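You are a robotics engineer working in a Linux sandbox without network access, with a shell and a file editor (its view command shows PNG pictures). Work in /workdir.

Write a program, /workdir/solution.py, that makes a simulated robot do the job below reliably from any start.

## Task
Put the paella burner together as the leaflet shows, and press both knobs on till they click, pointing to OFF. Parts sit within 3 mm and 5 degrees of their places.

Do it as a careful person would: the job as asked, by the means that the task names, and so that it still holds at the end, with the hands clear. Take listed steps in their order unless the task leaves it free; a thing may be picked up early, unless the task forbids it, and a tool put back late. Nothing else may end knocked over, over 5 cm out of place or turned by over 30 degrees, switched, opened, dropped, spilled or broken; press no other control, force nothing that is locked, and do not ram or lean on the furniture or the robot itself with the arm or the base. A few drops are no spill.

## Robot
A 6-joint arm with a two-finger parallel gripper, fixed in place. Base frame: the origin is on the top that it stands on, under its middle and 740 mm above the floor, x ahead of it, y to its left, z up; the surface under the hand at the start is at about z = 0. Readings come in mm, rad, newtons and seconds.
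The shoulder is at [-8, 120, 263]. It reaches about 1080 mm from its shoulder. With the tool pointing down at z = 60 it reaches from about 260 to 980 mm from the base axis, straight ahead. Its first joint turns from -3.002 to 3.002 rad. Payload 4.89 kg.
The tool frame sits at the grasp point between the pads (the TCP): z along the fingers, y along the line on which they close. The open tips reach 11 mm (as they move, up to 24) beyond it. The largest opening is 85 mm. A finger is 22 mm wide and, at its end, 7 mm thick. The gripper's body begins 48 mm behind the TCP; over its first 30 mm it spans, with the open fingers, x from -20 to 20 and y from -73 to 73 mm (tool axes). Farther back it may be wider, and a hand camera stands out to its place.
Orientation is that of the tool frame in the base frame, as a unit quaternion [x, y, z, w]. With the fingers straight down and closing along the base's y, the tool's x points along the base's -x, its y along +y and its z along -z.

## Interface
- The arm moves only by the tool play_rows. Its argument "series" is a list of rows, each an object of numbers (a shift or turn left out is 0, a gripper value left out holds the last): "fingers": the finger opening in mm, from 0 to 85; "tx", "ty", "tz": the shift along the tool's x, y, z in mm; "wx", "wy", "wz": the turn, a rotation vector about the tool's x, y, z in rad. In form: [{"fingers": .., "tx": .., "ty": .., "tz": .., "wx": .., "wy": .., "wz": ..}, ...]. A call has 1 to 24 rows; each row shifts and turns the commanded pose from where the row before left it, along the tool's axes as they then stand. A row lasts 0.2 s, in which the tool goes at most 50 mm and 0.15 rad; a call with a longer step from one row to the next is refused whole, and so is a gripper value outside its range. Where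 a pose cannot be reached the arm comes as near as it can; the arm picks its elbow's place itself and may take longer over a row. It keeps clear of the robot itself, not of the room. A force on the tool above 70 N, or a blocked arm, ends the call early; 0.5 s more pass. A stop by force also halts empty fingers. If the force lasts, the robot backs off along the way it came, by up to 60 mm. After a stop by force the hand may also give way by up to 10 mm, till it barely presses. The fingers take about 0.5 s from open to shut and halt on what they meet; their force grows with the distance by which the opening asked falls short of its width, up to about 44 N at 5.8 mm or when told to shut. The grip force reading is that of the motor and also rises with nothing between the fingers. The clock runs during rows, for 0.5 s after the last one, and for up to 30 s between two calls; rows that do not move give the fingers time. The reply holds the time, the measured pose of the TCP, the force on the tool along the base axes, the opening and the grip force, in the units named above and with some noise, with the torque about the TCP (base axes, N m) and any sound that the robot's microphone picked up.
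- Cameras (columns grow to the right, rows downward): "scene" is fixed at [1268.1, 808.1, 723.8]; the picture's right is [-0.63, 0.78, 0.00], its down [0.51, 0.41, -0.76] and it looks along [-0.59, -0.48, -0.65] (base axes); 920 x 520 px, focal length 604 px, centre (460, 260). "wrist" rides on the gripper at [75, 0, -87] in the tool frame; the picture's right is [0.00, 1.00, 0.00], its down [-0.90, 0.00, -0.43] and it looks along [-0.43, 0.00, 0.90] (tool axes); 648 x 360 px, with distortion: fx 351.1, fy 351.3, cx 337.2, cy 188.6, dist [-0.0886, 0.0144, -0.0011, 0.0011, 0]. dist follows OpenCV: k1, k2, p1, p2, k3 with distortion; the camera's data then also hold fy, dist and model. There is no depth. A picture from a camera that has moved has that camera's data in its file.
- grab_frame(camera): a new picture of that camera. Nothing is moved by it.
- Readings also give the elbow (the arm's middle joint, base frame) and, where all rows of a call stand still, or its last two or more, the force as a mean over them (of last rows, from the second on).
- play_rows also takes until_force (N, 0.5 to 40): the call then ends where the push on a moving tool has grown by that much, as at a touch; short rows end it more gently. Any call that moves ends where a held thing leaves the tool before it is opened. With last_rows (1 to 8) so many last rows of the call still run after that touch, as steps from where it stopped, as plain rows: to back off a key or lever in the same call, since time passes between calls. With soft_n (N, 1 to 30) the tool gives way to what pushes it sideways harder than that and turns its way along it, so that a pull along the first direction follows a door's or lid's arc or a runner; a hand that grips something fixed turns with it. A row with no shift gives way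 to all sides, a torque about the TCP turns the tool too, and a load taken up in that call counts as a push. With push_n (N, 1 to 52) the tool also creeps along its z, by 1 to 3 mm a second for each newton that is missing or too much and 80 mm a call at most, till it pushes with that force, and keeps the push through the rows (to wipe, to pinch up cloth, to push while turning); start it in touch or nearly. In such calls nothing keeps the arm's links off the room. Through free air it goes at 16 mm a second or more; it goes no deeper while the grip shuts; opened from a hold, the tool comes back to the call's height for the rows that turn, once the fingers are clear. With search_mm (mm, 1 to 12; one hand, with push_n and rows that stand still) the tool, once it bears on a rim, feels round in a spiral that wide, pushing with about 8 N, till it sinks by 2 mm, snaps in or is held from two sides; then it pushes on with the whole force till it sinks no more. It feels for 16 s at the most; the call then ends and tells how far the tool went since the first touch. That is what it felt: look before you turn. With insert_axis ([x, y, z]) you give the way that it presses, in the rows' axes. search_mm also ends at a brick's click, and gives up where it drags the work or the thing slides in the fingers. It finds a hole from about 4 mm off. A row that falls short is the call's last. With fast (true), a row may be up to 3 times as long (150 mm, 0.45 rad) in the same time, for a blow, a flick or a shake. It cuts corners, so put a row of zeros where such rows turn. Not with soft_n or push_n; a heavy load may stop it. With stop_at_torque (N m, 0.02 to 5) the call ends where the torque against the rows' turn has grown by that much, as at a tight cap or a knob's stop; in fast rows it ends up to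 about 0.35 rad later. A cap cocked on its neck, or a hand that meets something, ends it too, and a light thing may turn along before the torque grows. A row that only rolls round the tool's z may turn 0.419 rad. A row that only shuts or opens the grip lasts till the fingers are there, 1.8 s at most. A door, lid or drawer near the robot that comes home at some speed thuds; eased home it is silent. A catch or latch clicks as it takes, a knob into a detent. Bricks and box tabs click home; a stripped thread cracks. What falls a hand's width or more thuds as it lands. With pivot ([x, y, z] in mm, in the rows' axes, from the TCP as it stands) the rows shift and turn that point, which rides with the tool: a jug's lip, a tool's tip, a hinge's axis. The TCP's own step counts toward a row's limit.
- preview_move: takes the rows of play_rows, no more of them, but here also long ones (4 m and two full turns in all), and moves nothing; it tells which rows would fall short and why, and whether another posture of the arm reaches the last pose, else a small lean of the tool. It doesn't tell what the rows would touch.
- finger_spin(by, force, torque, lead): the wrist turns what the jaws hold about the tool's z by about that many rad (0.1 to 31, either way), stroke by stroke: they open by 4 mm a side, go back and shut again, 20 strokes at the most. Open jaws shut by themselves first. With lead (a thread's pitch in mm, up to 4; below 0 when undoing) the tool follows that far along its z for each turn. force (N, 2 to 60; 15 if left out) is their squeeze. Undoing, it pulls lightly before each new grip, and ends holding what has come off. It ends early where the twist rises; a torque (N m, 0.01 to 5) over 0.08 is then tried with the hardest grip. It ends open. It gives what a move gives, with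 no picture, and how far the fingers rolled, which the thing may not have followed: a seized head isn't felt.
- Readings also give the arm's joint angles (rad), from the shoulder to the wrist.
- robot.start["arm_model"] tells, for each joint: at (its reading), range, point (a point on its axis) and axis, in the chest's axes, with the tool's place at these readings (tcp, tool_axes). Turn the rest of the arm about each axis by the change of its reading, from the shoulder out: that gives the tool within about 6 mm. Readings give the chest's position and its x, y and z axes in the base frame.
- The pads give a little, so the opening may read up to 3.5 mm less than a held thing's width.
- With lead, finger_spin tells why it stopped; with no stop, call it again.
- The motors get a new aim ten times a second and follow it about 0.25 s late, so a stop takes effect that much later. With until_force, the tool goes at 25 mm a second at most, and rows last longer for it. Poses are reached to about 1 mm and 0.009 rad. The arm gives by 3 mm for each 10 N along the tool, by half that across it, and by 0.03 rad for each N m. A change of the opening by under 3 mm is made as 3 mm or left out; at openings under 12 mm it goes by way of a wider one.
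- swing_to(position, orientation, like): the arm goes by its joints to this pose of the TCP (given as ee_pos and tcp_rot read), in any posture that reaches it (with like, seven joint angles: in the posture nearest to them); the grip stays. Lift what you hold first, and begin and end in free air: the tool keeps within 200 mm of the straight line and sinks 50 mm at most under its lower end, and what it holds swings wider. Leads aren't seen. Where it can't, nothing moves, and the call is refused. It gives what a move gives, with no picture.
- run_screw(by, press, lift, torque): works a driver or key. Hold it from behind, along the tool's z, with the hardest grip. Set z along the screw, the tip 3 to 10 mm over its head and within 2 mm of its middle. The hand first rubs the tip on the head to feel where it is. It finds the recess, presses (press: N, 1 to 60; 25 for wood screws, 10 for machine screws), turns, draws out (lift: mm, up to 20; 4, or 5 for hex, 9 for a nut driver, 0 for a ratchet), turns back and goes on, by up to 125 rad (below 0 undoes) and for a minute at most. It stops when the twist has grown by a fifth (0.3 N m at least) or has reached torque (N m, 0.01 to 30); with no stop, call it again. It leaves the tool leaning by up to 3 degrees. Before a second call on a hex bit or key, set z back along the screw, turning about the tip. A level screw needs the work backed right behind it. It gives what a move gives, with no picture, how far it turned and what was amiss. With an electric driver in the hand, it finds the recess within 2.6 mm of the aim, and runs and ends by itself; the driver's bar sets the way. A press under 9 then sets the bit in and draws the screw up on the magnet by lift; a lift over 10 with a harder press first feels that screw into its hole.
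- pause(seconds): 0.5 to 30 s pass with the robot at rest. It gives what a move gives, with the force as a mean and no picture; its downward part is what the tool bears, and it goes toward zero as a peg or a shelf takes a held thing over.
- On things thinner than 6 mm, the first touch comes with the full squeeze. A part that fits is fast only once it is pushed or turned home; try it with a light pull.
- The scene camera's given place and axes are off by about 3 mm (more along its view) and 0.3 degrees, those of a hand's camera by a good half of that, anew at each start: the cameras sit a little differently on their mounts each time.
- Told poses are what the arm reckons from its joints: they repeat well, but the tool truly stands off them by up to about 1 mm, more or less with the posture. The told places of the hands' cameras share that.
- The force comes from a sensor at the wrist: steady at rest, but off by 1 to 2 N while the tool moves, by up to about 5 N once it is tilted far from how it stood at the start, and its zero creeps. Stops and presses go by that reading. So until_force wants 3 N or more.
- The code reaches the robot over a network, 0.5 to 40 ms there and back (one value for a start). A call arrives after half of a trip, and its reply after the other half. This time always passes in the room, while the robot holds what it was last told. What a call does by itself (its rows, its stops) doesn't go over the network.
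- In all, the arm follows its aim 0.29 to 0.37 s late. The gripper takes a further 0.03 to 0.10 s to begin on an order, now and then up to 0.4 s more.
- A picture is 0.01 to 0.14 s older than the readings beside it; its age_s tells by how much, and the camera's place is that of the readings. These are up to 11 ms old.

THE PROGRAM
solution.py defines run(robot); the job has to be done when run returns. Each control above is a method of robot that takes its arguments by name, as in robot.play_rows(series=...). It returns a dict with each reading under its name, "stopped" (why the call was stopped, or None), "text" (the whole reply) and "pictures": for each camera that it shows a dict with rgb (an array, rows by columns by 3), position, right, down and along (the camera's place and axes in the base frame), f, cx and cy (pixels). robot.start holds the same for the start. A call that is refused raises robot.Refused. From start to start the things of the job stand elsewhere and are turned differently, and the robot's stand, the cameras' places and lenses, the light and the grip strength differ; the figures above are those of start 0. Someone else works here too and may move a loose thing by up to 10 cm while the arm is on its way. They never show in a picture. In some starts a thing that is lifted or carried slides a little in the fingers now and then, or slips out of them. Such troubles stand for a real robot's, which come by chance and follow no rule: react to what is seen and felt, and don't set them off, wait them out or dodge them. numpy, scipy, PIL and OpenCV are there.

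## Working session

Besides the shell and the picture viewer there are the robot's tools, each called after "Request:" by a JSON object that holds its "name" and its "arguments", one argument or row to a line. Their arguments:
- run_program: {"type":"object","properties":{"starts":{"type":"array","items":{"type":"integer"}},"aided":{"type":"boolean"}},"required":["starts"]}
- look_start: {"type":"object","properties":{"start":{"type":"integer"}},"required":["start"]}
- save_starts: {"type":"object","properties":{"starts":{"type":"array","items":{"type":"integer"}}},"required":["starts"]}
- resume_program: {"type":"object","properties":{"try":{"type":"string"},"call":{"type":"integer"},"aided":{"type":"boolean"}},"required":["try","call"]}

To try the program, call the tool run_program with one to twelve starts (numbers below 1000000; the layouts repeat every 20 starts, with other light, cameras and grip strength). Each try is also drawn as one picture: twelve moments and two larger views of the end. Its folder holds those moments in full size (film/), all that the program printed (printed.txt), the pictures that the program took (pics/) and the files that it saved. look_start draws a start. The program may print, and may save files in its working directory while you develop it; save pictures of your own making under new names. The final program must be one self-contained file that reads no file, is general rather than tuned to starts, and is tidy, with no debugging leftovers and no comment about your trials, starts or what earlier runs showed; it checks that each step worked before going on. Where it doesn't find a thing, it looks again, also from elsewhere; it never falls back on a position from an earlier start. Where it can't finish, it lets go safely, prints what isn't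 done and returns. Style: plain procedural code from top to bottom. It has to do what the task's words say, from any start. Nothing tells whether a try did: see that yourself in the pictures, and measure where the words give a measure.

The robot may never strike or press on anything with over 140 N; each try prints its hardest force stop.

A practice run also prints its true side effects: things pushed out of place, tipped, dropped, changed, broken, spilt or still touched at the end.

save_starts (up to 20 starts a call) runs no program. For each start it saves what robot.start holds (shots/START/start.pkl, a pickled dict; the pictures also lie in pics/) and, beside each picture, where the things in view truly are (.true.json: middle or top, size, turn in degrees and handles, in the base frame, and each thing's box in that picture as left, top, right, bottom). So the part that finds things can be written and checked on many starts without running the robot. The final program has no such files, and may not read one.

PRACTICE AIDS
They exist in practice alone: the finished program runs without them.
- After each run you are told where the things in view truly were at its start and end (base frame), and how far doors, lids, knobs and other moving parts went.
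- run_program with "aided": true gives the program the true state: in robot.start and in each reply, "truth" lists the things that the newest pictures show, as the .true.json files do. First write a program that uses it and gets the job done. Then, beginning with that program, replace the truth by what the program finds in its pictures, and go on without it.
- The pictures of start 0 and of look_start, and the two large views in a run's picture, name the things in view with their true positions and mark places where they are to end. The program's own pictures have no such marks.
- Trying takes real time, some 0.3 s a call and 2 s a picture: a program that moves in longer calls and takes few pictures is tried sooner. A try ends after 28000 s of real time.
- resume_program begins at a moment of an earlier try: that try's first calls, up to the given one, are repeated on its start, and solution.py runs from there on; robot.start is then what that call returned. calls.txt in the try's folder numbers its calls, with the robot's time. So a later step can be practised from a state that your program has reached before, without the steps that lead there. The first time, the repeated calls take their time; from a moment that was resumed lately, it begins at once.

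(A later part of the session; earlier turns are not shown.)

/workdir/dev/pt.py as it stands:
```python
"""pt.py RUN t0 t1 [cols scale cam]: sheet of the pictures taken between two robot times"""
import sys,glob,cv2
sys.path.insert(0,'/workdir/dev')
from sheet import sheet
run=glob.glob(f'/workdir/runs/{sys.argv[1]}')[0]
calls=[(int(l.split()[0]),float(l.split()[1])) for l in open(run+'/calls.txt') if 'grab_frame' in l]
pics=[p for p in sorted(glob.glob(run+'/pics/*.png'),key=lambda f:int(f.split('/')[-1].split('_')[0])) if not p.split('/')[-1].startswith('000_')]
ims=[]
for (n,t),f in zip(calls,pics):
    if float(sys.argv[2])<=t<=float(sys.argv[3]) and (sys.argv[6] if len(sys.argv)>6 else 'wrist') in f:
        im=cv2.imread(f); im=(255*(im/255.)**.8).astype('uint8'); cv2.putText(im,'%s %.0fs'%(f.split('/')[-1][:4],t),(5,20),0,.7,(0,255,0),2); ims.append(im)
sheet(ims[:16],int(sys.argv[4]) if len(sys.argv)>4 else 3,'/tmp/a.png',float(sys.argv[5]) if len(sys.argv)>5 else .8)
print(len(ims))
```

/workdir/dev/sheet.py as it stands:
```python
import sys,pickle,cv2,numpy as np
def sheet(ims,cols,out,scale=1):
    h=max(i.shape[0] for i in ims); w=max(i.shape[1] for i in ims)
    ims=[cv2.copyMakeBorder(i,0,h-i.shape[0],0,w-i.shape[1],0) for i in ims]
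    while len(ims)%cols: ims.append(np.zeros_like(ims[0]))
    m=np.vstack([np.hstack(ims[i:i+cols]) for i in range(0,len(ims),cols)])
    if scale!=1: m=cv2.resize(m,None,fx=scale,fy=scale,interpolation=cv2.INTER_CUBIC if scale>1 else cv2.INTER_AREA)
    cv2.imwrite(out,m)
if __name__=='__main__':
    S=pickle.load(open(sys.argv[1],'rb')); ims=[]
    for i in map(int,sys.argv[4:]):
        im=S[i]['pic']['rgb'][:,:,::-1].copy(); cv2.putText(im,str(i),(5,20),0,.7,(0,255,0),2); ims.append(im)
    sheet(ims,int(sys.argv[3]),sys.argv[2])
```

Request:
{"name": "run_program", "arguments": {
  "starts": [407,409,410,411,413,414,417,418,420,423,421,439]
}}

```text
start 407: the program ran to its end; ended at 623 s after 397 calls; force stops 0; side effects: none; picture: runs/035_start407/film.png
truly, at the start (base frame, mm): burner frame middle [332.0, -447.0, 43.0], turned 99.0 degrees; small burner ring middle [206.0, -145.0, 20.0], turned 125.0 degrees; large burner ring middle [252.0, -806.0, 20.0], turned -180.0 degrees; pan support middle [349.0, 16.0, 7.0], turned 1.0 degrees; pan support middle [414.0, -123.0, 35.0], turned 90.0 degrees; pan support middle [369.0, -123.0, 35.0], turned 90.0 degrees; gas knob middle [459.0, -219.0, 12.0], turned 43.0 degrees; gas knob middle [525.0, -171.0, 12.0], turned 121.0 degrees; support holder middle [414.0, -115.0, 27.0], turned 90.0 degrees
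truly, at the end (base frame, mm): burner frame middle [332.0, -447.0, 43.0], turned 99.0 degrees; small burner ring middle [344.0, -527.0, 76.0], turned 99.0 degrees; large burner ring middle [344.0, -526.0, 76.0], turned 99.0 degrees; pan support middle [327.0, -417.0, 89.0], turned 99.0 degrees; pan support middle [447.0, -566.0, 89.0], turned -21.0 degrees; pan support middle [258.0, -596.0, 89.0], turned -141.0 degrees; gas knob middle [283.0, -333.0, 80.0], turned 99.0 degrees; gas knob middle [343.0, -324.0, 80.0], turned 99.0 degrees
The large ring needs another attempt.
The burner is assembled.

start 409: the program ran to its end; ended at 623 s after 398 calls; force stops 0; side effects: none; picture: runs/035_start409/film.png
truly, at the start (base frame, mm): burner frame middle [553.0, 216.0, 43.0], turned 176.0 degrees; small burner ring middle [271.0, 142.0, 20.0], turned -147.0 degrees; large burner ring middle [975.0, 194.0, 20.0], turned 22.0 degrees; pan support middle [85.0, 373.0, 6.0], turned 162.0 degrees; pan support middle [229.0, 316.0, 35.0], turned 177.0 degrees; pan support middle [339.0, 405.0, 6.0], turned 0.0 degrees; gas knob middle [495.0, 408.0, 12.0], turned -94.0 degrees; gas knob middle [423.0, 419.0, 12.0], turned 87.0 degrees; support holder middle [220.0, 316.0, 27.0], turned 177.0 degrees
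truly, at the end (base frame, mm): burner frame middle [553.0, 216.0, 43.0], turned 176.0 degrees; small burner ring middle [633.0, 211.0, 76.0], turned 176.0 degrees; large burner ring middle [634.0, 211.0, 76.0], turned 176.0 degrees; pan support middle [682.0, 111.0, 89.0], turned -64.0 degrees; pan support middle [522.0, 218.0, 89.0], turned 176.0 degrees; pan support middle [695.0, 303.0, 89.0], turned 56.0 degrees; gas knob middle [431.0, 194.0, 80.0], turned 176.0 degrees; gas knob middle [435.0, 254.0, 80.0], turned 176.0 degrees; leaflet middle [497.0, -61.0, 133.0], turned 180.0 degrees
The support has slipped out of the fingers.
The support needs another attempt.
The burner is assembled.

start 410: the program ran to its end; ended at 712 s after 440 calls; force stops 0; side effects: none; picture: runs/035_start410/film.png
truly, at the start (base frame, mm): burner frame middle [515.0, 185.0, 43.0], turned 180.0 degrees; small burner ring middle [207.0, 74.0, 20.0], turned 178.0 degrees; large burner ring middle [900.0, 186.0, 20.0], turned 107.0 degrees; pan support middle [255.0, 362.0, 6.0], turned 144.0 degrees; pan support middle [102.0, 349.0, 6.0], turned 116.0 degrees; pan support middle [225.0, 236.0, 35.0], turned 178.0 degrees; gas knob middle [518.0, 365.0, 12.0], turned 113.0 degrees; gas knob middle [308.0, 274.0, 12.0], turned 13.0 degrees; leaflet middle [490.0, -157.0, 133.0], turned -170.0 degrees
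truly, at the end (base frame, mm): burner frame middle [515.0, 185.0, 43.0], turned 180.0 degrees; small burner ring middle [596.0, 185.0, 76.0], turned -180.0 degrees; large burner ring middle [595.0, 186.0, 76.0], turned -180.0 degrees; pan support middle [650.0, 89.0, 89.0], turned -60.0 degrees; pan support middle [484.0, 186.0, 89.0], turned 180.0 degrees; pan support middle [650.0, 281.0, 89.0], turned 60.0 degrees; gas knob middle [395.0, 215.0, 80.0], turned -180.0 degrees; gas knob middle [395.0, 155.0, 80.0], turned 180.0 degrees
The support has slipped out of the fingers.
The support needs another attempt.
The burner is assembled.

start 411: the program ran to its end; ended at 13 s after 5 calls; force stops 0; side effects: none; picture: runs/035_start411/film.png
truly, at the start (base frame, mm): burner frame middle [538.0, 310.0, 43.0], turned 9.0 degrees; small burner ring middle [248.0, 185.0, 20.0], turned -152.0 degrees; large burner ring middle [912.0, 275.0, 20.0], turned -138.0 degrees; pan support middle [223.0, 410.0, 35.0], turned -180.0 degrees; pan support middle [191.0, 480.0, 6.0], turned 0.0 degrees; pan support middle [93.0, 194.0, 6.0], turned -130.0 degrees; gas knob middle [312.0, 392.0, 12.0], turned -134.0 degrees; gas knob middle [308.0, 453.0, 12.0], turned -55.0 degrees; leaflet middle [458.0, -33.0, 133.0], turned 179.0 degrees
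truly, at the end (base frame, mm): burner frame middle [538.0, 310.0, 43.0], turned 9.0 degrees; small burner ring middle [248.0, 185.0, 20.0], turned -152.0 degrees; large burner ring middle [912.0, 275.0, 20.0], turned -138.0 degrees; pan support middle [223.0, 410.0, 35.0], turned -180.0 degrees; pan support middle [191.0, 480.0, 6.0], turned 0.0 degrees; pan support middle [93.0, 194.0, 6.0], turned -130.0 degrees; gas knob middle [312.0, 392.0, 12.0], turned -134.0 degrees; gas knob middle [308.0, 453.0, 12.0], turned -55.0 degrees; leaflet middle [458.0, -33.0, 133.0], turned 179.0 degrees
The burner's frame was not found.
Not fitted: 1 small ring(s), 1 large ring(s), 3 support(s), 2 knob(s)

start 413: the program ran to its end; ended at 663 s after 414 calls; force stops 0; side effects: none; picture: runs/035_start413/film.png
truly, at the start (base frame, mm): burner frame middle [535.0, 260.0, 43.0], turned 178.0 degrees; small burner ring middle [252.0, 109.0, 20.0], turned -124.0 degrees; large burner ring middle [899.0, 218.0, 20.0], turned 152.0 degrees; pan support middle [193.0, 395.0, 6.0], turned 149.0 degrees; pan support middle [223.0, 315.0, 35.0], turned 180.0 degrees; pan support middle [66.0, 233.0, 7.0], turned -26.0 degrees; gas knob middle [323.0, 371.0, 12.0], turned 153.0 degrees; gas knob middle [85.0, 322.0, 12.0], turned -125.0 degrees; leaflet middle [497.0, -129.0, 133.0], turned 173.0 degrees
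truly, at the end (base frame, mm): burner frame middle [535.0, 260.0, 43.0], turned 178.0 degrees; small burner ring middle [615.0, 256.0, 76.0], turned 178.0 degrees; large burner ring middle [614.0, 257.0, 76.0], turned 178.0 degrees; pan support middle [674.0, 350.0, 89.0], turned 58.0 degrees; pan support middle [665.0, 158.0, 89.0], turned -62.0 degrees; pan support middle [504.0, 261.0, 89.0], turned 178.0 degrees; gas knob middle [416.0, 295.0, 80.0], turned 178.0 degrees; gas knob middle [413.0, 235.0, 80.0], turned 178.0 degrees
The burner is assembled.

start 414: the program ran to its end; ended at 666 s after 423 calls; force stops 0; side effects: none; picture: runs/035_start414/film.png
truly, at the start (base frame, mm): burner frame middle [519.0, 234.0, 43.0], turned 179.0 degrees; small burner ring middle [231.0, 138.0, 20.0], turned -158.0 degrees; large burner ring middle [865.0, 216.0, 20.0], turned -69.0 degrees; pan support middle [133.0, 390.0, 6.0], turned 175.0 degrees; pan support middle [280.0, 338.0, 35.0], turned 22.0 degrees; pan support middle [112.0, 286.0, 6.0], turned 96.0 degrees; gas knob middle [547.0, 390.0, 12.0], turned -140.0 degrees; gas knob middle [439.0, 414.0, 12.0], turned -175.0 degrees; support holder middle [215.0, 315.0, 27.0], turned -180.0 degrees
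truly, at the end (base frame, mm): burner frame middle [519.0, 234.0, 43.0], turned 179.0 degrees; small burner ring middle [599.0, 232.0, 76.0], turned 179.0 degrees; large burner ring middle [599.0, 232.0, 76.0], turned 179.0 degrees; pan support middle [656.0, 327.0, 89.0], turned 59.0 degrees; pan support middle [652.0, 135.0, 89.0], turned -61.0 degrees; pan support middle [488.0, 235.0, 89.0], turned 179.0 degrees; gas knob middle [399.0, 266.0, 80.0], turned 179.0 degrees; gas knob middle [398.0, 206.0, 80.0], turned 179.0 degrees
The large ring has slipped out of the fingers.
The large ring needs another attempt.
The support needs another attempt.
The burner is assembled.

start 417: the program ran to its end; ended at 801 s after 486 calls; force stops 0; side effects: none; picture: runs/035_start417/film.png
truly, at the start (base frame, mm): burner frame middle [550.0, 209.0, 43.0], turned -174.0 degrees; small burner ring middle [216.0, 84.0, 20.0], turned -137.0 degrees; large burner ring middle [902.0, 212.0, 20.0], turned 21.0 degrees; pan support middle [96.0, 334.0, 6.0], turned -99.0 degrees; pan support middle [240.0, 309.0, 35.0], turned 179.0 degrees; pan support middle [254.0, 409.0, 6.0], turned 136.0 degrees; gas knob middle [335.0, 309.0, 12.0], turned 83.0 degrees; gas knob middle [562.0, 417.0, 12.0], turned -68.0 degrees; leaflet middle [558.0, -98.0, 133.0], turned -177.0 degrees
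truly, at the end (base frame, mm): burner frame middle [550.0, 209.0, 43.0], turned -174.0 degrees; small burner ring middle [629.0, 217.0, 76.0], turned -175.0 degrees; large burner ring middle [629.0, 216.0, 76.0], turned -174.0 degrees; pan support middle [519.0, 206.0, 89.0], turned -174.0 degrees; pan support middle [693.0, 127.0, 89.0], turned -54.0 degrees; pan support middle [675.0, 318.0, 89.0], turned 66.0 degrees; gas knob middle [427.0, 227.0, 80.0], turned -174.0 degrees; gas knob middle [433.0, 167.0, 80.0], turned -174.0 degrees; leaflet middle [558.0, -98.0, 133.0], turned -177.0 degrees
The small ring needs another attempt.
The burner is assembled.

start 418: the program ran to its end; ended at 674 s after 410 calls; force stops 0; side effects: none; picture: runs/035_start418/film.png
truly, at the start (base frame, mm): burner frame middle [518.0, 189.0, 43.0], turned 180.0 degrees; small burner ring middle [207.0, 118.0, 20.0], turned -160.0 degrees; large burner ring middle [896.0, 255.0, 20.0], turned -173.0 degrees; pan support middle [236.0, 392.0, 35.0], turned 180.0 degrees; pan support middle [236.0, 347.0, 35.0], turned 180.0 degrees; pan support middle [98.0, 288.0, 6.0], turned 66.0 degrees; gas knob middle [492.0, 404.0, 12.0], turned -43.0 degrees; gas knob middle [409.0, 411.0, 12.0], turned 17.0 degrees; support holder middle [227.0, 347.0, 27.0], turned 180.0 degrees
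truly, at the end (base frame, mm): burner frame middle [518.0, 189.0, 43.0], turned 180.0 degrees; small burner ring middle [598.0, 189.0, 76.0], turned 179.0 degrees; large burner ring middle [598.0, 189.0, 76.0], turned 179.0 degrees; pan support middle [487.0, 190.0, 89.0], turned 180.0 degrees; pan support middle [653.0, 92.0, 89.0], turned -60.0 degrees; pan support middle [654.0, 284.0, 89.0], turned 60.0 degrees; gas knob middle [398.0, 160.0, 80.0], turned 180.0 degrees; gas knob middle [398.0, 220.0, 80.0], turned 180.0 degrees; leaflet middle [467.0, -91.0, 133.0], turned 179.0 degrees
The small ring has slipped out of the fingers.
The small ring needs another attempt.
The burner is assembled.

start 420: the program ran to its end; ended at 699 s after 443 calls; force stops 0; side effects: none; picture: runs/035_start420/film.png
truly, at the start (base frame, mm): burner frame middle [618.0, 294.0, 43.0], turned -92.0 degrees; small burner ring middle [213.0, 118.0, 20.0], turned -165.0 degrees; large burner ring middle [946.0, 212.0, 20.0], turned -158.0 degrees; pan support middle [38.0, 359.0, 7.0], turned -13.0 degrees; pan support middle [411.0, 272.0, 6.0], turned -91.0 degrees; pan support middle [223.0, 320.0, 35.0], turned 180.0 degrees; gas knob middle [313.0, 238.0, 12.0], turned 13.0 degrees; gas knob middle [344.0, 394.0, 12.0], turned -118.0 degrees; support holder middle [215.0, 365.0, 27.0], turned 180.0 degrees; leaflet middle [542.0, -71.0, 133.0], turned -175.0 degrees
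truly, at the end (base frame, mm): burner frame middle [618.0, 294.0, 43.0], turned -92.0 degrees; small burner ring middle [621.0, 373.0, 76.0], turned -92.0 degrees; large burner ring middle [621.0, 374.0, 76.0], turned -92.0 degrees; pan support middle [527.0, 432.0, 89.0], turned 148.0 degrees; pan support middle [617.0, 263.0, 89.0], turned -92.0 degrees; pan support middle [719.0, 426.0, 89.0], turned 28.0 degrees; gas knob middle [644.0, 173.0, 80.0], turned -92.0 degrees; gas knob middle [584.0, 175.0, 80.0], turned -92.0 degrees
The burner is assembled.

start 423: the program ran to its end; ended at 1204 s after 693 calls; force stops 0; side effects: none; picture: runs/035_start423/film.png
truly, at the start (base frame, mm): burner frame middle [590.0, -155.0, 43.0], turned 3.0 degrees; small burner ring middle [881.0, -71.0, 20.0], turned 6.0 degrees; large burner ring middle [259.0, -190.0, 20.0], turned -95.0 degrees; pan support middle [826.0, -365.0, -13.0], turned -70.0 degrees; pan support middle [1051.0, -215.0, 6.0], turned -38.0 degrees; pan support middle [927.0, -203.0, 6.0], turned -15.0 degrees; gas knob middle [632.0, -354.0, 12.0], turned 139.0 degrees; gas knob middle [720.0, -346.0, 12.0], turned -59.0 degrees
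truly, at the end (base frame, mm): burner frame middle [591.0, -155.0, 43.0], turned 3.0 degrees; small burner ring middle [511.0, -160.0, 76.0], turned 3.0 degrees; large burner ring middle [511.0, -160.0, 76.0], turned 4.0 degrees; pan support middle [450.0, -67.0, 89.0], turned 123.0 degrees; pan support middle [461.0, -259.0, 89.0], turned -117.0 degrees; pan support middle [622.0, -153.0, 89.0], turned 3.0 degrees; gas knob middle [712.0, -178.0, 80.0], turned 3.0 degrees; gas knob middle [709.0, -118.0, 80.0], turned 4.0 degrees
The support has slipped out of the fingers.
The support needs another attempt.
The burner is assembled.

start 421: the program ran to its end; ended at 612 s after 393 calls; force stops 0; side effects: none; picture: runs/035_start421/film.png
truly, at the start (base frame, mm): burner frame middle [524.0, 212.0, 43.0], turned 175.0 degrees; small burner ring middle [229.0, 111.0, 20.0], turned -178.0 degrees; large burner ring middle [902.0, 266.0, 20.0], turned -143.0 degrees; pan support middle [223.0, 360.0, 35.0], turned -180.0 degrees; pan support middle [68.0, 379.0, 7.0], turned 1.0 degrees; pan support middle [71.0, 249.0, 6.0], turned 85.0 degrees; gas knob middle [678.0, 412.0, 12.0], turned -160.0 degrees; gas knob middle [302.0, 407.0, 12.0], turned -94.0 degrees; support holder middle [215.0, 315.0, 27.0], turned -180.0 degrees
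truly, at the end (base frame, mm): burner frame middle [524.0, 212.0, 43.0], turned 175.0 degrees; small burner ring middle [604.0, 204.0, 76.0], turned 174.0 degrees; large burner ring middle [603.0, 204.0, 76.0], turned 174.0 degrees; pan support middle [493.0, 215.0, 89.0], turned 175.0 degrees; pan support middle [668.0, 294.0, 89.0], turned 55.0 degrees; pan support middle [649.0, 103.0, 89.0], turned -65.0 degrees; gas knob middle [401.0, 193.0, 80.0], turned 174.0 degrees; gas knob middle [407.0, 253.0, 80.0], turned 175.0 degrees
The burner is assembled.

start 439: the program ran to its end; ended at 1592 s after 976 calls; force stops 0; side effects: none; picture: runs/035_start439/film.png
truly, at the start (base frame, mm): burner frame middle [553.0, 224.0, 43.0], turned -178.0 degrees; small burner ring middle [210.0, 106.0, 20.0], turned -179.0 degrees; large burner ring middle [953.0, 153.0, 20.0], turned -114.0 degrees; pan support middle [387.0, 421.0, 6.0], turned 1.0 degrees; pan support middle [180.0, 401.0, 6.0], turned 138.0 degrees; pan support middle [223.0, 270.0, 35.0], turned 180.0 degrees; gas knob middle [323.0, 294.0, 12.0], turned -142.0 degrees; gas knob middle [306.0, 378.0, 12.0], turned 165.0 degrees; support holder middle [215.0, 315.0, 27.0], turned 180.0 degrees
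truly, at the end (base frame, mm): burner frame middle [480.0, 290.0, 43.0], turned 172.0 degrees; small burner ring middle [559.0, 279.0, 76.0], turned 172.0 degrees; large burner ring middle [559.0, 279.0, 76.0], turned 172.0 degrees; pan support middle [628.0, 366.0, 89.0], turned 52.0 degrees; pan support middle [600.0, 176.0, 89.0], turned -68.0 degrees; pan support middle [450.0, 294.0, 89.0], turned 172.0 degrees; gas knob middle [365.0, 336.0, 80.0], turned 172.0 degrees
The knob needs another attempt.
The knob needs another attempt.
The knob needs another attempt.
The knob needs another attempt.
The knob needs another attempt.
Not fitted: 1 knob(s)
```

```bash
cd /workdir; python dev/sum.py 035; cut -c1-200 runs/035_start411/log.txt | head -30; grep -n "== knob" runs/035_start439/log.txt | head -3; sed -n '/== knob/,$p' runs/035_start439/log.txt | cut -c1-190 | head -150
```

```text
035_start407 END 623 [] 67.7 L182:moved(0)
035_start409 END 623 [] 75.1 s227:LOST s397:felt k531:slip k531:felt
035_start410 END 712 [] 88.3 S66.1:via s288:LOST s331:felt s404:felt
035_start411 END 0 [1 small ring(s) 1 large ring(s) 3 support(s) 2 knob(s)] 16.9 :cal0
035_start413 END 663 [] 76.9 s250:slip s250:felt
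035_start414 END 666 [] 79.2 L174:LOST s285:moved(0) k573:felt
035_start417 END 801 [] 113 S83.8:via S164:moved(0) S181:via s468:slip k643:felt
035_start418 END 674 [] 88.6 S83.1:via S83.1:LOST s440:slip
035_start420 END 699 [] 77.1 S63.2:via
035_start421 END 612 [] 75.8 S62.8:SHORT s318:slip s318:felt s394:slip k452:slip
035_start423 END 1204 [] 250 L151:slip s223:pushNone s223:via s223:slip s354:fallen s354:survey s455:fallen s455:survey s561:fallen s561:survey s670:fallen s670:via s670:LOST s781:via s914:slip s914:felt
035_start439 END 1592 [1 knob(s)] 283 :cal0.0382 S115:via s356:via s420:felt s512:via s576:felt k708:pushNone k708:NOMOVE k727:fallen k727:survey kNone:survey k934:pushNone k934:NOMOVE k957:fallen k957:survey k1039:pushNone k1039:NOMOVE k1053:pushNone k1053:NOMOVE k1065:survey kNone:survey k1160:fallen k1160:survey k1250:fallen k1250:survey kNone:survey k1382:fallen k1382:survey kNone:survey k1572:pushNone k1572:NOMOVE
  table (592.0 256.0 0.0|0.0 0.0 162.0) leaflet (461.7 49.7 0.0|0.0 0.0 180.0) rice 0.787 (1062.1 -113.3 0.0|0.0 0.0 -170.0)
  find frame 0.861 (456.8 291.2 0.2|-0.0 -0.0 8.9)
calibrate 0 0 (456.8 291.2 -0.5|-0.0 -0.0 8.9) (0.0 0.0 0.0|0.0 0.0 0.0)
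  find frame 0.872 (456.7 291.3 0.3|-0.0 -0.1 8.9)
calibrate 0 0 (456.7 291.3 -0.5|-0.0 -0.1 8.9) (0.0 0.0 0.0|0.0 0.0 0.0)
  find frame 0.886 (456.5 291.5 0.5|-0.0 -0.1 8.9)
calibrate 0 0 (456.5 291.5 -0.5|-0.0 -0.1 8.9) (0.0 0.0 0.0|0.0 0.0 0.0)
  find frame 0.889 (456.4 291.7 0.7|-0.1 -0.1 8.9)
calibrate 0 0 (456.4 291.7 -0.5|-0.1 -0.1 8.9) (0.0 0.0 0.0|0.0 0.0 0.0)
END 0 [1 small ring(s) 1 large ring(s) 3 support(s) 2 knob(s)] 16.9
167:== knob 708 (168.3 426.0 18.2|123.8 6.9 -137.2)
181:== knob 727 (322.9 295.2 -0.5|0.0 0.0 -143.1)
200:== knob 814 (306.9 380.2 0.3|-5.3 -0.4 150.7)
== knob 708 (168.3 426.0 18.2|123.8 6.9 -137.2)
    settled 0 0 (0.2 -1.5 1.0|-5.0 3.8 5.7)
  locate knob 1 0 (168.3 426.0 16.4|118.6 0.0 -137.2)
    settled 0.436 0.386 (0.2 0.0 0.6|-1.8 -1.7 0.6)
  locate knob 1 0.436 (316.5 295.4 24.0|-178.2 -1.7 -60.9)
    settled 0.319 0 (-0.2 -0.0 -4.4|-0.2 2.7 -0.0)
  locate knob 1 0.319 (294.0 376.7 19.1|-179.8 2.7 91.8)
    settled 0.489 0.41 (1.8 -0.3 0.8|0.9 -1.2 -5.5)
  locate knob 1 0.489 (311.5 291.8 17.7|126.1 83.1 159.6)
    settled 0.735 0.729 (0.0 -0.1 0.2|-1.9 -0.5 -2.7)
  locate knob 2 0.729 (322.9 295.2 -0.5|0.0 0.0 -143.1)
  state None []
  push None
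  move None
== knob 727 (322.9 295.2 -0.5|0.0 0.0 -143.1)
    settled 0.195 0.0819 (4.1 -6.9 -1.4|2.5 -6.0 -1.5)
  locate knob 1 0.195 (210.6 249.7 11.6|-23.3 -86.6 109.5)
    settled 0.251 0.206 (-0.8 -0.1 0.1|0.4 0.8 -2.2)
  locate knob 1 0.251 (241.6 250.3 16.3|-119.0 2.3 -162.8)
    settled 0.195 0.198 (-1.8 -1.0 -0.9|2.4 4.3 0.7)
  locate knob 1 0.198 (246.5 248.9 16.4|-118.6 -0.0 -179.9)
    settled 0.28 0 (1.9 0.1 0.0|-0.2 1.6 4.3)
  locate knob 1 0.28 (193.4 241.4 17.8|-107.0 85.5 -25.0)
    frame 0.877 (-0.1 0.1 0.0|0.0 -0.0 -0.1)
  fallen 0.257 (249.2 244.1 17.6|-168.4 -13.3 -92.1)
  find frame 0.694 (559.6 280.7 -0.5|-0.1 0.0 171.9)
    frame 0.852 (0.1 0.7 -0.0|0.0 0.0 0.1)
    scene 0.941 (0.4 0.1 0.7|-0.0 -0.0 -0.1)
  table (548.0 88.0 0.0|0.0 0.0 179.5) leaflet (563.7 16.1 0.0|0.0 0.0 -179.5) rice 0.834 (1075.3 -155.3 0.0|0.0 0.0 -160.0)
  found knob 0.605 (306.9 380.2 0.3|-5.3 -0.4 150.7)
  found knob 0.189 (251.3 249.4 9.6|-61.3 -82.6 151.9)
  found knob 0.183 (120.0 -282.9 21.9|170.7 -88.3 51.6)
  holder 0.379 (216.0 317.3 0.0|0.0 0.0 0.0)
== knob 814 (306.9 380.2 0.3|-5.3 -0.4 150.7)
    settled 0.801 0.799 (-0.4 0.6 2.3|1.2 0.5 2.0)
  locate knob 1 0.799 (305.9 379.7 -0.5|-0.0 -0.0 166.4)
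    settled 0.766 0.748 (0.0 0.0 -0.3|0.6 -0.2 0.3)
  locate knob 2 0.748 (306.1 379.3 -0.3|-0.0 0.0 164.4)
  state None []
  move [0 2.31 0 12.4 28.4 28.4 0 (306.1 379.3 32.3|-180.0 -0.0 -15.6) (365.6 337.6 67.5|-0.1 0.0 172.0)]
  before grip 0.856 (-0.1 -0.2 0.0|-0.0 -0.0 0.0)
  gripped (0.3 -0.1 0.0|-0.1 0.2 -0.2) 12.9 26.9
  way in 60.9 [-15.3 -37 20.4]
    in hand 0.716 0 (0.0 -0.4 -0.1|0.0 0.2 -0.0) 12.9
    frame 0.807 (0.6 0.1 -0.0|-0.0 0.0 0.0)
    in hand 0.876 0 (-0.3 -0.2 0.3|0.0 0.0 -0.0) 12.9
    frame 0.775 (-0.2 0.3 -0.0|-0.0 0.0 -0.0)
    in hand 0.892 0 (0.3 -0.0 -0.1|0.0 0.1 -0.0) 12.9
  lowered (0.1 -0.1 1.3|-0.0 0.1 -0.0) [1.27] [-0.68 0.17 5.77]
    press 2 5.14 [-0.171 0.272 1.66]
    press 3.3 7.89 [-0.0707 0.272 1.56]
    press 4.6 10.6 [-0.0707 0.172 1.46]
      ~ 875 snap None [-1.8 -2.6 17.6]
    press 5.9 11.6 [0.229 -0.0276 0.764]
== knob 883 (365.6 337.4 67.7|-0.1 0.1 171.9)
  locate knob 1 0.923 (365.0 337.5 67.3|-0.2 -0.2 171.1)
  locate knob 2 0.877 (365.3 337.4 67.3|0.7 0.0 172.5)
    frame 0.888 (0.1 0.0 -0.0|0.0 0.0 -0.1)
  state 0 [(-0.0 0.2 -0.1|0.8 -0.0 0.6)]
== knob 892 None
  find frame 0.658 (559.5 280.4 -0.5|-0.0 -0.0 172.0)
    frame 0.891 (0.1 0.7 0.0|0.0 -0.0 0.0)
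    scene 0.949 (0.1 0.1 0.1|0.0 -0.0 0.0)
  table (546.0 86.0 0.0|0.0 0.0 180.0) leaflet (561.0 15.0 0.0|0.0 0.0 -179.0) rice 0.817 (1076.0 -158.0 0.0|0.0 0.0 -160.0)
  found knob 0.496 (319.2 288.1 11.9|-117.5 -1.5 -30.8)
  found knob 0.114 (861.5 -280.4 16.4|118.9 -1.3 121.9)
  holder 0.417 (214.0 315.0 0.0|0.0 0.0 0.0)
== knob 934 (319.2 288.1 11.9|-117.5 -1.5 -30.8)
    settled 0.744 0.632 (1.7 1.0 1.9|4.3 -4.8 -2.9)
  locate knob 1 0.744 (321.7 297.8 25.2|176.0 -5.0 -29.8)
  locate knob 2 0.449 (316.6 294.7 11.3|-126.7 -7.5 -85.8)
  locate knob 1 0.587 (323.9 295.0 -2.3|11.1 -2.4 -77.2)
    settled 0.564 0.57 (0.0 -0.2 -0.2|-3.2 0.6 5.2)
  locate knob 2 0.57 (323.1 294.8 -0.5|0.0 -0.0 -57.0)
  state None []
  push None
  move None
== knob 957 (323.1 294.8 -0.5|0.0 -0.0 -57.0)
    settled 0.214 0 (-2.9 -0.0 0.2|-0.0 6.6 0.0)
  locate knob 1 0.214 (213.3 250.1 12.9|-0.5 86.3 -90.6)
    settled 0.329 0.321 (-0.6 -0.3 1.2|1.5 -1.7 1.1)
  locate knob 1 0.321 (192.7 242.9 15.8|180.0 -87.1 85.8)
    settled 0.132 0.142 (-3.8 -0.9 -1.1|0.5 4.6 -2.8)
  locate knob 1 0.142 (211.9 251.0 15.8|180.0 87.1 85.6)
    settled 0.315 0 (1.5 0.0 -0.0|-0.0 3.0 0.9)
  locate knob 1 0.315 (193.3 242.1 17.3|-83.6 89.1 0.9)
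    frame 0.915 (0.0 -0.0 -0.0|0.0 0.0 -0.0)
  fallen 0.289 (239.2 242.7 9.1|125.8 -5.1 75.5)
  find frame 0.666 (559.3 280.4 -0.4|-0.0 -0.0 171.9)
    frame 0.864 (-0.2 0.3 -0.0|0.0 0.0 0.1)
    scene 0.939 (0.5 0.1 -0.1|-0.0 -0.0 -0.0)
  table (548.0 84.0 0.0|0.0 0.0 179.5) leaflet (560.7 15.1 0.0|0.0 0.0 -178.5) rice 0.837 (1063.3 -159.3 0.0|0.0 0.0 -170.0)
  found knob 0.608 (319.3 291.8 18.2|-174.7 -0.9 -59.3)
  found knob 0.139 (852.0 -280.1 15.5|120.4 -1.7 137.9)
  holder 0.399 (216.0 316.3 0.0|0.0 0.0 0.0)
== knob 1039 (319.3 291.8 18.2|-174.7 -0.9 -59.3)
  locate knob 1 0.719 (322.1 295.9 16.9|-179.6 -3.3 -58.4)
    settled 0.772 0.745 (0.5 -0.4 0.5|-0.5 -1.1 -1.0)
  locate knob 2 0.745 (322.4 295.3 -0.6|0.0 0.0 -141.7)
  state None []
  push None
  move None
== knob 1053 (322.4 295.3 -0.6|0.0 0.0 -141.7)
    settled 0.784 0.718 (0.3 -0.3 2.0|-0.9 -1.7 -3.0)
  locate knob 1 0.784 (323.5 294.8 -2.5|1.0 1.6 -141.8)
    settled 0.737 0.736 (0.1 -0.1 0.1|-1.0 -0.4 -1.4)
  locate knob 2 0.736 (322.9 294.8 -0.6|0.0 0.0 -144.1)
  state None []
  push None
  move None
== knob 1065 (322.9 294.8 -0.6|0.0 0.0 -144.1)
  find frame 0.63 (559.7 280.3 -0.3|-0.0 -0.0 172.0)
    frame 0.931 (0.3 0.3 -0.0|0.0 0.0 0.0)
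    scene 0.939 (0.2 0.1 -0.2|0.0 -0.0 0.0)
  table (546.0 86.0 0.0|0.0 0.0 179.5) leaflet (564.7 17.1 0.0|0.0 0.0 -179.5) rice 0.844 (1067.3 -157.3 0.0|0.0 0.0 -170.0)
  found knob 0.217 (250.3 249.3 10.0|-41.5 -83.0 136.8)
  found knob 0.199 (123.5 -281.8 20.8|142.7 -88.1 76.5)
  holder 0.37 (217.0 318.3 0.0|0.0 0.0 0.0)
== knob 1114 None
  find frame 0.622 (559.5 279.8 -0.3|-0.0 -0.0 171.9)
    frame 0.931 (0.1 -0.1 -0.0|0.0 -0.0 0.0)
    scene 0.944 (-0.0 0.1 -0.0|0.0 -0.0 0.0)
  table (548.0 84.0 0.0|0.0 0.0 179.5) leaflet (563.7 15.1 0.0|0.0 0.0 -179.5) rice 0.81 (1063.3 -159.3 0.0|0.0 0.0 -170.0)
  found knob 0.374 (329.4 291.1 11.2|118.1 3.2 -138.9)
  found knob 0.13 (714.3 -283.4 13.6|119.8 -1.8 137.8)
  holder 0.407 (216.0 316.3 0.0|0.0 0.0 0.0)
== knob 1160 (329.4 291.1 11.2|118.1 3.2 -138.9)
    settled 0.283 0.321 (-0.3 0.0 0.7|-0.0 -2.9 -0.1)
  locate knob 1 0.321 (308.1 296.9 15.8|180.0 -87.1 -13.4)
    settled 0 0 (-0.3 4.6 -2.5|0.5 1.5 2.8)
  locate knob 1 0 (329.4 291.1 16.4|118.6 0.0 -138.9)
    settled 0 0 (-0.3 4.6 -2.5|0.5 1.5 2.8)
  locate knob 1 0 (329.4 291.1 16.4|118.6 0.0 -138.9)
    settled 0 0 (-0.3 4.6 -2.5|0.5 1.5 2.8)
  locate knob 1 0 (329.4 291.1 16.4|118.6 0.0 -138.9)
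    frame 0.844 (0.2 0.2 -0.0|-0.0 0.0 -0.0)
  fallen 0.381 (372.6 321.0 81.8|137.2 -79.3 -167.8)
  find frame 0.629 (559.5 280.2 -0.2|-0.0 -0.0 172.0)
    frame 0.926 (0.1 0.3 -0.0|0.0 0.0 -0.0)
    scene 0.939 (0.1 0.2 0.2|0.0 -0.0 -0.0)
  table (546.0 86.0 0.0|0.0 0.0 179.5) leaflet (561.7 17.1 0.0|0.0 0.0 -178.5) rice 0.847 (1073.3 -157.3 0.0|0.0 0.0 -160.0)
  found knob 0.485 (316.1 289.0 15.2|-117.0 -2.8 -46.9)
  found knob 0.101 (226.9 -282.0 1.6|-8.4 1.6 -13.2)
  holder 0.4 (214.0 315.3 0.0|0.0 0.0 0.0)
== knob 1250 (316.1 289.0 15.2|-117.0 -2.8 -46.9)
    settled 0.137 0.104 (-0.5 -1.2 -1.1|-4.0 -5.9 -3.5)
  locate knob 1 0.104 (257.1 251.0 15.8|180.0 -87.1 -97.3)
    settled 0.242 0.222 (2.4 -0.3 0.1|0.9 1.3 0.0)
  locate knob 1 0.222 (243.9 251.7 16.4|-118.6 -0.0 -170.4)
    settled 0.167 0 (-3.1 0.1 0.2|0.1 5.7 -2.1)
```

View /workdir/runs/035_start411/pics/001_scene.png

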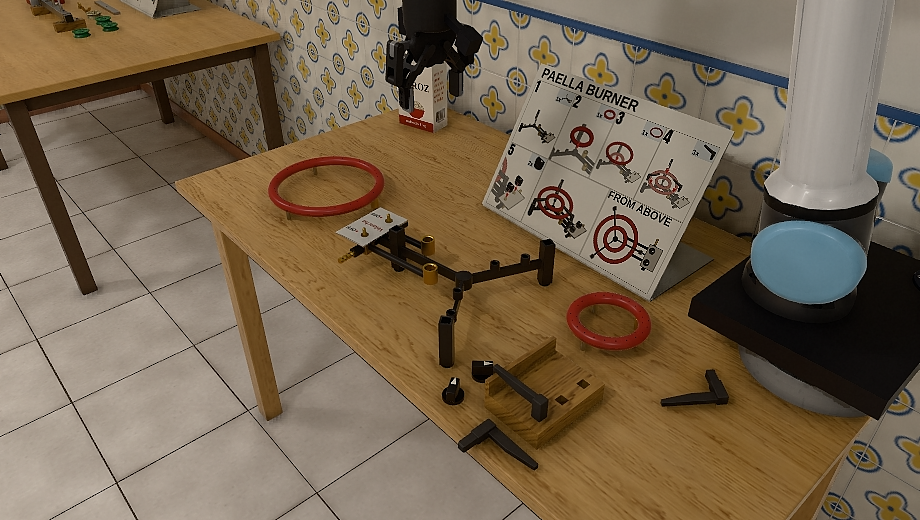

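View /workdir/runs/035_start439/film.png

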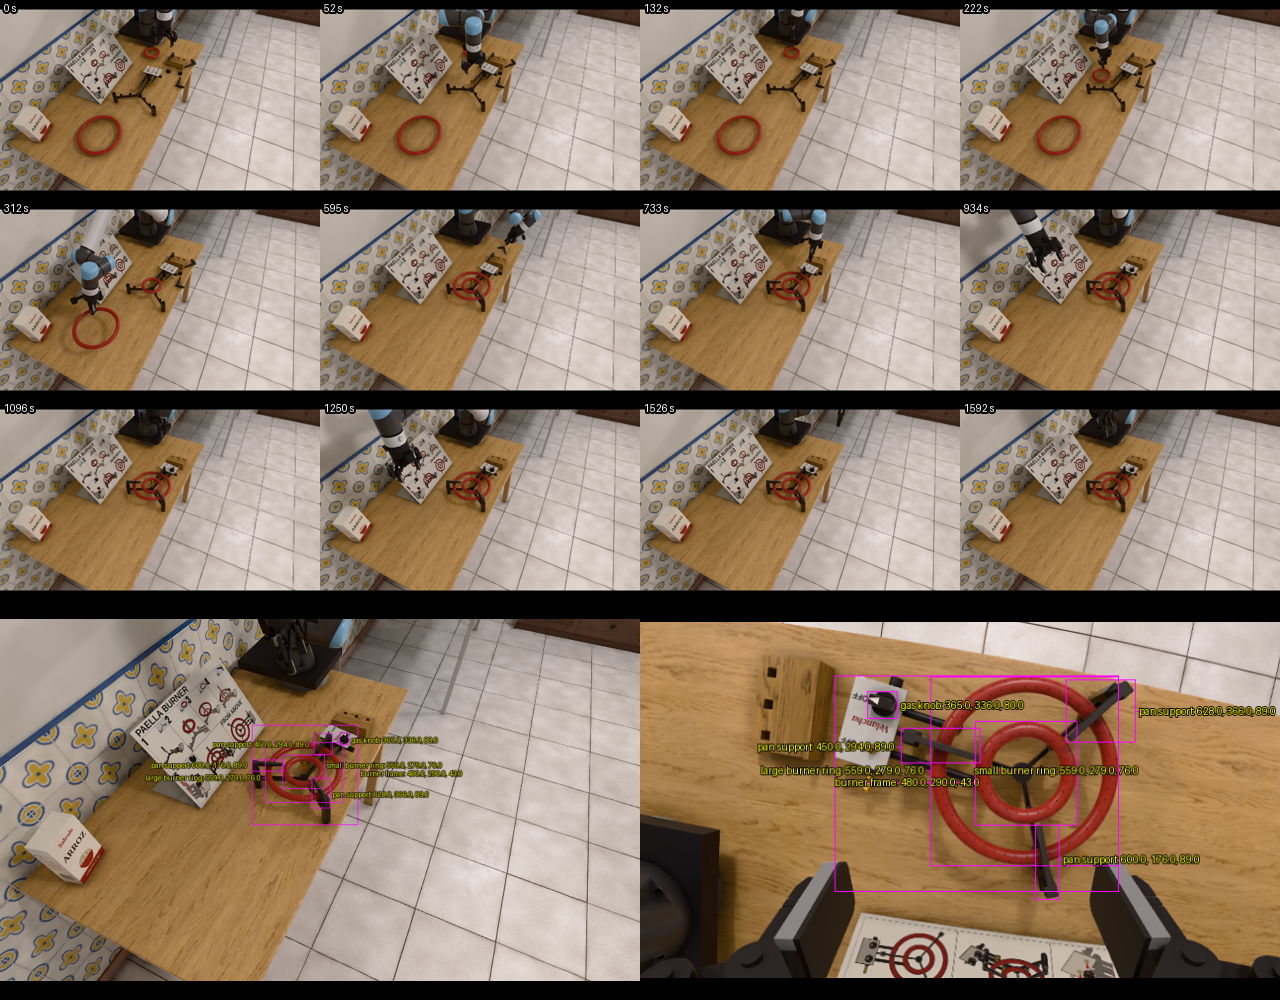

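```bash
cd /workdir; sed -n '/== support 223/,/== support 781/p' runs/035_start423/log.txt | cut -c1-180 | grep -v settled | head -120; grep -B4 -A6 "fell short" runs/035_start421/log.txt | cut -c1-200; head -12 runs/035_start439/log.txt | cut -c1-200
```

```text
== support 223 (1084.0 -233.4 7.8|-90.1 2.0 141.6)
  locate support 1 0.911 (1084.3 -234.6 7.5|-90.0 2.9 141.7)
  locate support 2 0.903 (1084.1 -234.5 7.7|-90.0 2.9 141.7)
  state None []
  push None
  move [None 30.3 6.4 15.8 31.8 31.8 0 (1027.7 -223.3 28.1|180.0 -22.9 -38.3) (902.5 -56.5 7.5|-90.0 2.9 150.0)]
  before grip 0.803 (-0.0 -0.1 -0.1|0.0 0.1 0.0)
  gripped (0.6 -0.2 -0.9|-0.2 -0.1 -0.0) 16 21.5
    in hand 0.71 0 (-0.5 -0.7 0.2|0.0 -0.7 0.5) 16
    slipped 0.843 0.06 (-0.0 -0.7 3.1|-0.0 -1.0 0.6) 16
    in hand 0.865 0 (0.0 0.1 -0.5|0.0 -0.5 0.1) 16
  laid (-0.1 2.2 -0.2|0.0 0.0 0.4)
== support 287 (902.8 -56.4 5.3|-90.0 3.3 150.0)
  locate support 1 0.826 (902.5 -56.4 7.5|-90.0 2.9 150.0)
  locate support 2 0.89 (902.8 -56.4 7.6|-90.0 2.9 150.1)
  state None []
  move [2 7.92 2 16 32 32 9 (894.3 -69.1 27.5|176.2 -39.9 62.5) (443.9 -293.0 84.5|0.0 0.0 63.5)]
  before grip 0.858 (-0.1 0.0 0.2|-0.0 -0.0 0.0)
  gripped (0.3 -0.7 0.5|-0.1 0.1 0.2) 16 21.1
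    in hand 0.835 0 (-0.1 -1.1 -0.2|0.0 -0.2 -0.0) 16
    frame 0.899 (-0.4 0.2 0.0|0.0 -0.0 0.0)
    in hand 0.853 0 (0.2 0.4 -0.0|0.1 -0.0 0.0) 16
    frame 0.862 (-0.0 -0.0 -0.0|0.0 -0.0 0.0)
    in hand 0.885 0 (-0.3 -0.0 -0.0|0.0 -0.1 0.1) 16
  lowered (-0.1 -0.2 9.2|0.2 0.2 -0.1) [9.22] [0.32 -2.57 2.44]
== support 344 (443.8 -293.2 93.7|0.2 0.2 63.5)
  locate support 1 0.807 (442.6 -291.6 83.1|1.6 1.7 63.5)
  locate support 2 0.791 (443.3 -292.3 85.0|0.3 2.5 63.5)
    frame 0.898 (0.0 -0.4 -0.0|-0.0 0.0 -0.1)
  state 2 [(0.8 0.7 0.5|0.3 2.5 0.0)]
== support 354 (1021.0 -218.8 3.5|8.8 -76.1 136.9)
  locate support 1 0.655 (962.9 -217.3 8.3|2.6 -86.8 -108.3)
  locate support 2 0.397 (962.6 -217.3 7.5|72.0 -83.5 -177.1)
  locate support 1 0.63 (963.4 -216.3 10.0|-175.0 -84.4 70.6)
  locate support 2 0.371 (962.8 -217.1 7.5|135.8 -90.0 119.1)
    frame 0.899 (0.5 0.1 0.0|0.0 -0.0 -0.0)
  fallen 0.363 (962.6 -217.0 8.5|97.9 1.9 160.8)
  find frame 0.731 (510.4 -158.7 -0.6|-0.0 0.0 3.5)
    frame 0.929 (0.3 -0.2 -0.0|-0.0 0.0 -0.0)
    scene 0.992 (-0.1 -0.0 0.4|-0.0 0.0 -0.0)
  table (548.0 -36.0 0.0|0.0 0.0 0.5) leaflet (635.7 60.1 0.0|0.0 0.0 9.5) rice 0.637 (67.3 222.7 0.0|0.0 0.0 -20.0)
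  found knob 0.81 (631.3 -352.9 -0.4|1.2 0.0 142.2)
  found knob 0.714 (719.8 -344.8 0.2|-6.8 -0.9 -75.9)
  found knob 0.332 (947.7 -218.0 17.3|-125.0 -2.4 -114.5)
  found support 0.714 (839.5 -399.1 -18.7|-0.8 -0.6 109.9)
  found support 0.479 (961.9 -216.1 9.8|101.3 2.7 160.8)
  found support 0.378 (921.7 -183.5 35.1|-168.2 0.1 -179.0)
  holder 0.331 (885.0 -262.7 0.0|0.0 0.0 180.0)
== support 455 (961.9 -216.1 9.8|101.3 2.7 160.8)
  locate support 1 0.691 (962.8 -217.3 7.5|127.6 -90.0 127.2)
  locate support 2 0.415 (962.7 -217.3 7.9|108.1 -85.0 147.0)
  locate support 1 0.698 (962.6 -217.2 7.5|162.9 -90.0 91.8)
  locate support 2 0.377 (962.7 -217.3 7.6|135.1 -90.0 119.7)
    frame 0.863 (0.4 -0.1 0.0|0.0 -0.0 0.0)
  fallen 0.447 (963.3 -215.6 11.2|109.5 -0.6 163.7)
  find frame 0.731 (510.5 -158.4 -0.7|-0.0 0.0 3.5)
    frame 0.916 (0.1 -0.7 -0.0|-0.0 -0.0 -0.0)
    scene 0.988 (-0.1 0.1 -0.1|0.0 -0.0 -0.0)
  table (546.0 -30.0 0.0|0.0 0.0 -0.5) leaflet (633.7 60.1 0.0|0.0 0.0 9.5) rice 0.517 (63.1 222.7 0.0|0.0 0.0 -20.0)
  found knob 0.804 (719.7 -344.6 0.2|-1.6 0.8 -62.2)
  found knob 0.614 (631.4 -353.1 0.8|12.7 -16.4 -124.2)
  found knob 0.214 (828.7 -385.1 20.0|116.1 -0.6 72.3)
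  found support 0.646 (839.1 -399.6 -18.4|0.1 -0.2 109.8)
  found support 0.366 (962.7 -216.2 9.3|96.5 3.1 161.2)
  found support 0.27 (927.0 -176.8 28.3|-8.3 23.3 -173.0)
  holder 0.421 (886.0 -262.7 0.0|0.0 0.0 180.0)
== support 561 (962.7 -216.2 9.3|96.5 3.1 161.2)
  locate support 1 0.653 (963.0 -214.1 14.3|175.6 -86.4 79.2)
  locate support 2 0.406 (962.5 -217.2 7.9|96.5 -90.0 159.1)
  locate support 1 0.667 (962.6 -217.3 7.5|90.7 -90.0 164.0)
  locate support 2 0.391 (962.6 -217.3 7.5|133.8 -90.0 120.9)
    frame 0.875 (0.3 -0.2 0.0|0.0 -0.0 0.0)
  fallen 0.342 (962.8 -217.0 7.8|97.9 2.9 160.7)
  find frame 0.724 (510.5 -158.5 -0.7|-0.0 0.0 3.5)
    frame 0.92 (0.1 -0.6 -0.0|-0.0 0.0 -0.1)
    scene 0.988 (-0.2 0.1 0.1|0.0 0.0 0.0)
  table (548.0 -32.0 0.0|0.0 0.0 0.5) leaflet (635.7 58.1 0.0|0.0 0.0 9.5) rice 0.618 (67.3 220.7 0.0|0.0 0.0 -20.0)
  found knob 0.881 (631.5 -352.0 0.5|1.0 0.2 137.4)
  found knob 0.744 (719.8 -344.5 0.5|-4.0 -0.5 -68.3)
  found knob 0.335 (904.4 -185.5 23.8|-121.0 -0.2 0.1)
  found support 0.741 (838.7 -398.8 -18.4|0.8 -0.7 110.0)
  found support 0.608 (963.0 -216.1 8.4|89.7 3.0 164.6)
  found support 0.314 (926.0 -178.0 21.5|-7.9 36.2 -173.3)
  holder 0.425 (885.0 -261.7 0.0|0.0 0.0 180.0)
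== support 670 (963.0 -216.1 8.4|89.7 3.0 164.6)
  locate support 1 0.795 (962.4 -217.0 7.5|85.7 -90.0 169.3)
  locate support 2 0.409 (962.6 -217.1 7.9|99.8 -90.0 155.3)
  locate support 1 0.686 (963.0 -217.1 7.5|94.4 -90.0 160.3)
  locate support 2 0.441 (962.8 -217.4 7.5|76.3 -85.0 178.7)
    frame 0.805 (0.3 -0.3 0.0|0.0 -0.0 0.0)
  fallen 0.705 (962.8 -217.0 7.9|90.7 3.0 164.7)
  locate support 1 0.766 (962.8 -217.1 7.5|90.0 2.9 164.7)
  locate support 2 0.816 (962.9 -217.1 7.9|90.0 2.9 164.7)
  state None []
  move [None 27.3 3.05 16 24 32 0 (964.1 -208.8 27.7|-177.1 -10.0 -105.8) (861.3 -44.0 7.5|90.0 2.9 0.0)]
  before grip 0.809 (0.0 0.1 0.0|-0.0 -0.0 0.0)
  gripped (-0.4 0.4 0.0|-0.2 -0.0 -0.2) 16 22
    in hand 0.734 0 (0.7 0.6 -0.1|-0.0 -0.1 -0.1) 16
      ~ 781 thud stopped in row 9: the held thing left the tool; the commanded pose is  [0.8 0.2 -0.6]
== support 781 (926.3 -140.8 104.3|82.0 3.2 112.1)
== small ring 62.8 (230.8 112.0 -1.2|0.4 -0.1 -5.4)
  locate small ring 1 0.809 (230.5 111.2 -0.5|-0.3 -0.5 -5.5)
  locate small ring 2 0.716 (230.4 111.3 -0.8|0.1 -0.1 -5.5)
  ring turn 0.0352 0.0666 (230.4 111.3 -0.8|0.2 -0.0 -36.8)
      ~ fell short (281.4 123.9 260.0|-168.2 -10.9 162.0) (251.8 77.3 225.3|-179.9 20.8 -59.9)
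      ~ fell short (273.6 109.4 320.0|-176.2 -18.4 161.4) (251.8 77.3 225.3|-179.9 20.9 -59.8)
  locate small ring 3 0.713 (230.3 111.3 -0.9|0.0 0.0 -5.5)
  ring turn 0.0325 0.0314 (230.3 111.3 -0.9|0.0 0.0 -36.8)
  locate small ring 4 0.722 (230.3 111.3 -0.8|0.0 0.0 -36.8)
  ring turn 0.0332 0.438 (230.3 111.3 -0.8|-0.1 0.0 -177.6)
  state None []
  move [0 5.31 2.98 18 34 34 3 (260.8 157.4 32.0|179.9 -14.0 152.4) (604.2 204.5 55.5|-0.1 0.0 174.8)]
  table (544.0 76.0 0.0|0.0 0.0 180.0) leaflet (556.0 14.0 0.0|0.0 0.0 -178.0) rice 0.833 (1068.0 -162.0 0.0|0.0 0.0 -170.0)
  find frame 0.919 (631.3 227.6 -0.1|0.0 0.0 -177.5)
calibrate 6 0.0382 (628.4 226.9 -0.5|-0.1 -0.0 -178.2) (1.1 -0.5 4.7|-0.2 -0.5 0.0)
  find frame 0.874 (560.0 281.3 -0.1|-0.0 0.0 172.3)
calibrate 6 0.873 (559.3 279.9 -0.5|-0.1 0.0 172.0) (0.5 -0.4 0.5|-0.1 0.0 0.4)
    scene 0.963 (1.3 -0.9 3.4|-0.0 0.0 -0.1)
  table (546.0 86.0 0.0|0.0 0.0 179.5) leaflet (561.7 14.1 0.0|0.0 0.0 -179.5) rice 0.846 (1067.3 -157.3 0.0|0.0 0.0 -170.0)
  found large ring 0.824 (953.3 153.6 -0.4|0.1 -0.0 3.7)
  found large ring 0.000188 (562.7 282.1 54.8|-0.1 4.8 171.9)
  found small ring 0.799 (209.8 107.8 -1.0|-0.3 -0.5 -6.4)
  found small ring 0.000258 (559.2 291.3 54.9|-16.9 2.6 171.6)
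  found knob 0.704 (306.8 380.2 -0.3|-7.0 -1.0 146.5)
```

```bash
cd /workdir; export OMP_NUM_THREADS=1; python dev/pt.py 035_start423 354 412 3 0.8; sed -n '/^  table/,/== small/p' runs/035_start423/log.txt | head -24 | cut -c1-150
```

```text
8
  table (544.0 -44.0 0.0|0.0 0.0 0.0) leaflet (634.0 56.0 0.0|0.0 0.0 8.0) rice 0.562 (66.0 220.0 0.0|0.0 0.0 -20.0)
  find frame 0.886 (511.1 -160.0 -0.3|-0.0 0.0 3.2)
calibrate 6 0.905 (510.6 -159.1 -0.5|-0.0 0.0 3.5) (-0.5 0.3 -1.9|-0.1 0.3 -0.2)
    scene 0.971 (0.2 -0.8 0.4|-0.0 0.1 -0.2)
  table (550.0 -34.0 0.0|0.0 0.0 0.5) leaflet (631.7 59.1 0.0|0.0 0.0 8.5) rice 0.614 (69.3 224.7 0.0|0.0 0.0 -20.0)
  found large ring 0.805 (259.4 -188.8 -1.1|0.3 -0.3 -0.0)
  found large ring 0.000611 (500.5 -162.6 55.9|8.7 7.2 4.1)
  found small ring 0.75 (880.3 -69.8 0.1|-0.1 -0.2 0.0)
  found small ring 0.000176 (511.9 -165.0 49.2|-4.3 3.9 3.4)
  found knob 0.855 (719.8 -344.1 0.8|-1.3 0.4 -62.6)
  found knob 0.854 (631.6 -352.3 -0.0|1.1 0.3 139.1)
  found knob 0.23 (1085.0 -227.0 27.6|-175.6 -2.0 -137.1)
  found support 0.827 (1084.0 -233.4 7.8|-90.1 2.0 141.6)
  found support 0.728 (838.2 -400.4 -19.2|2.0 0.3 109.6)
  found support 0.447 (1021.0 -218.8 3.5|8.8 -76.1 136.9)
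  found support 0.416 (962.0 -215.7 10.1|98.2 4.0 160.3)
  holder 0.362 (884.0 -263.7 0.0|0.0 0.0 180.0)
== small ring 60.1 (880.3 -69.8 0.1|-0.1 -0.2 0.0)
  table (548.0 -36.0 0.0|0.0 0.0 0.5) leaflet (635.7 60.1 0.0|0.0 0.0 9.5) rice 0.637 (67.3 222.7 0.0|0.0 0.0 -20.0)
  found knob 0.81 (631.3 -352.9 -0.4|1.2 0.0 142.2)
  found knob 0.714 (719.8 -344.8 0.2|-6.8 -0.9 -75.9)
  found knob 0.332 (947.7 -218.0 17.3|-125.0 -2.4 -114.5)
  found support 0.714 (839.5 -399.1 -18.7|-0.8 -0.6 109.9)
  found support 0.479 (961.9 -216.1 9.8|101.3 2.7 160.8)
```

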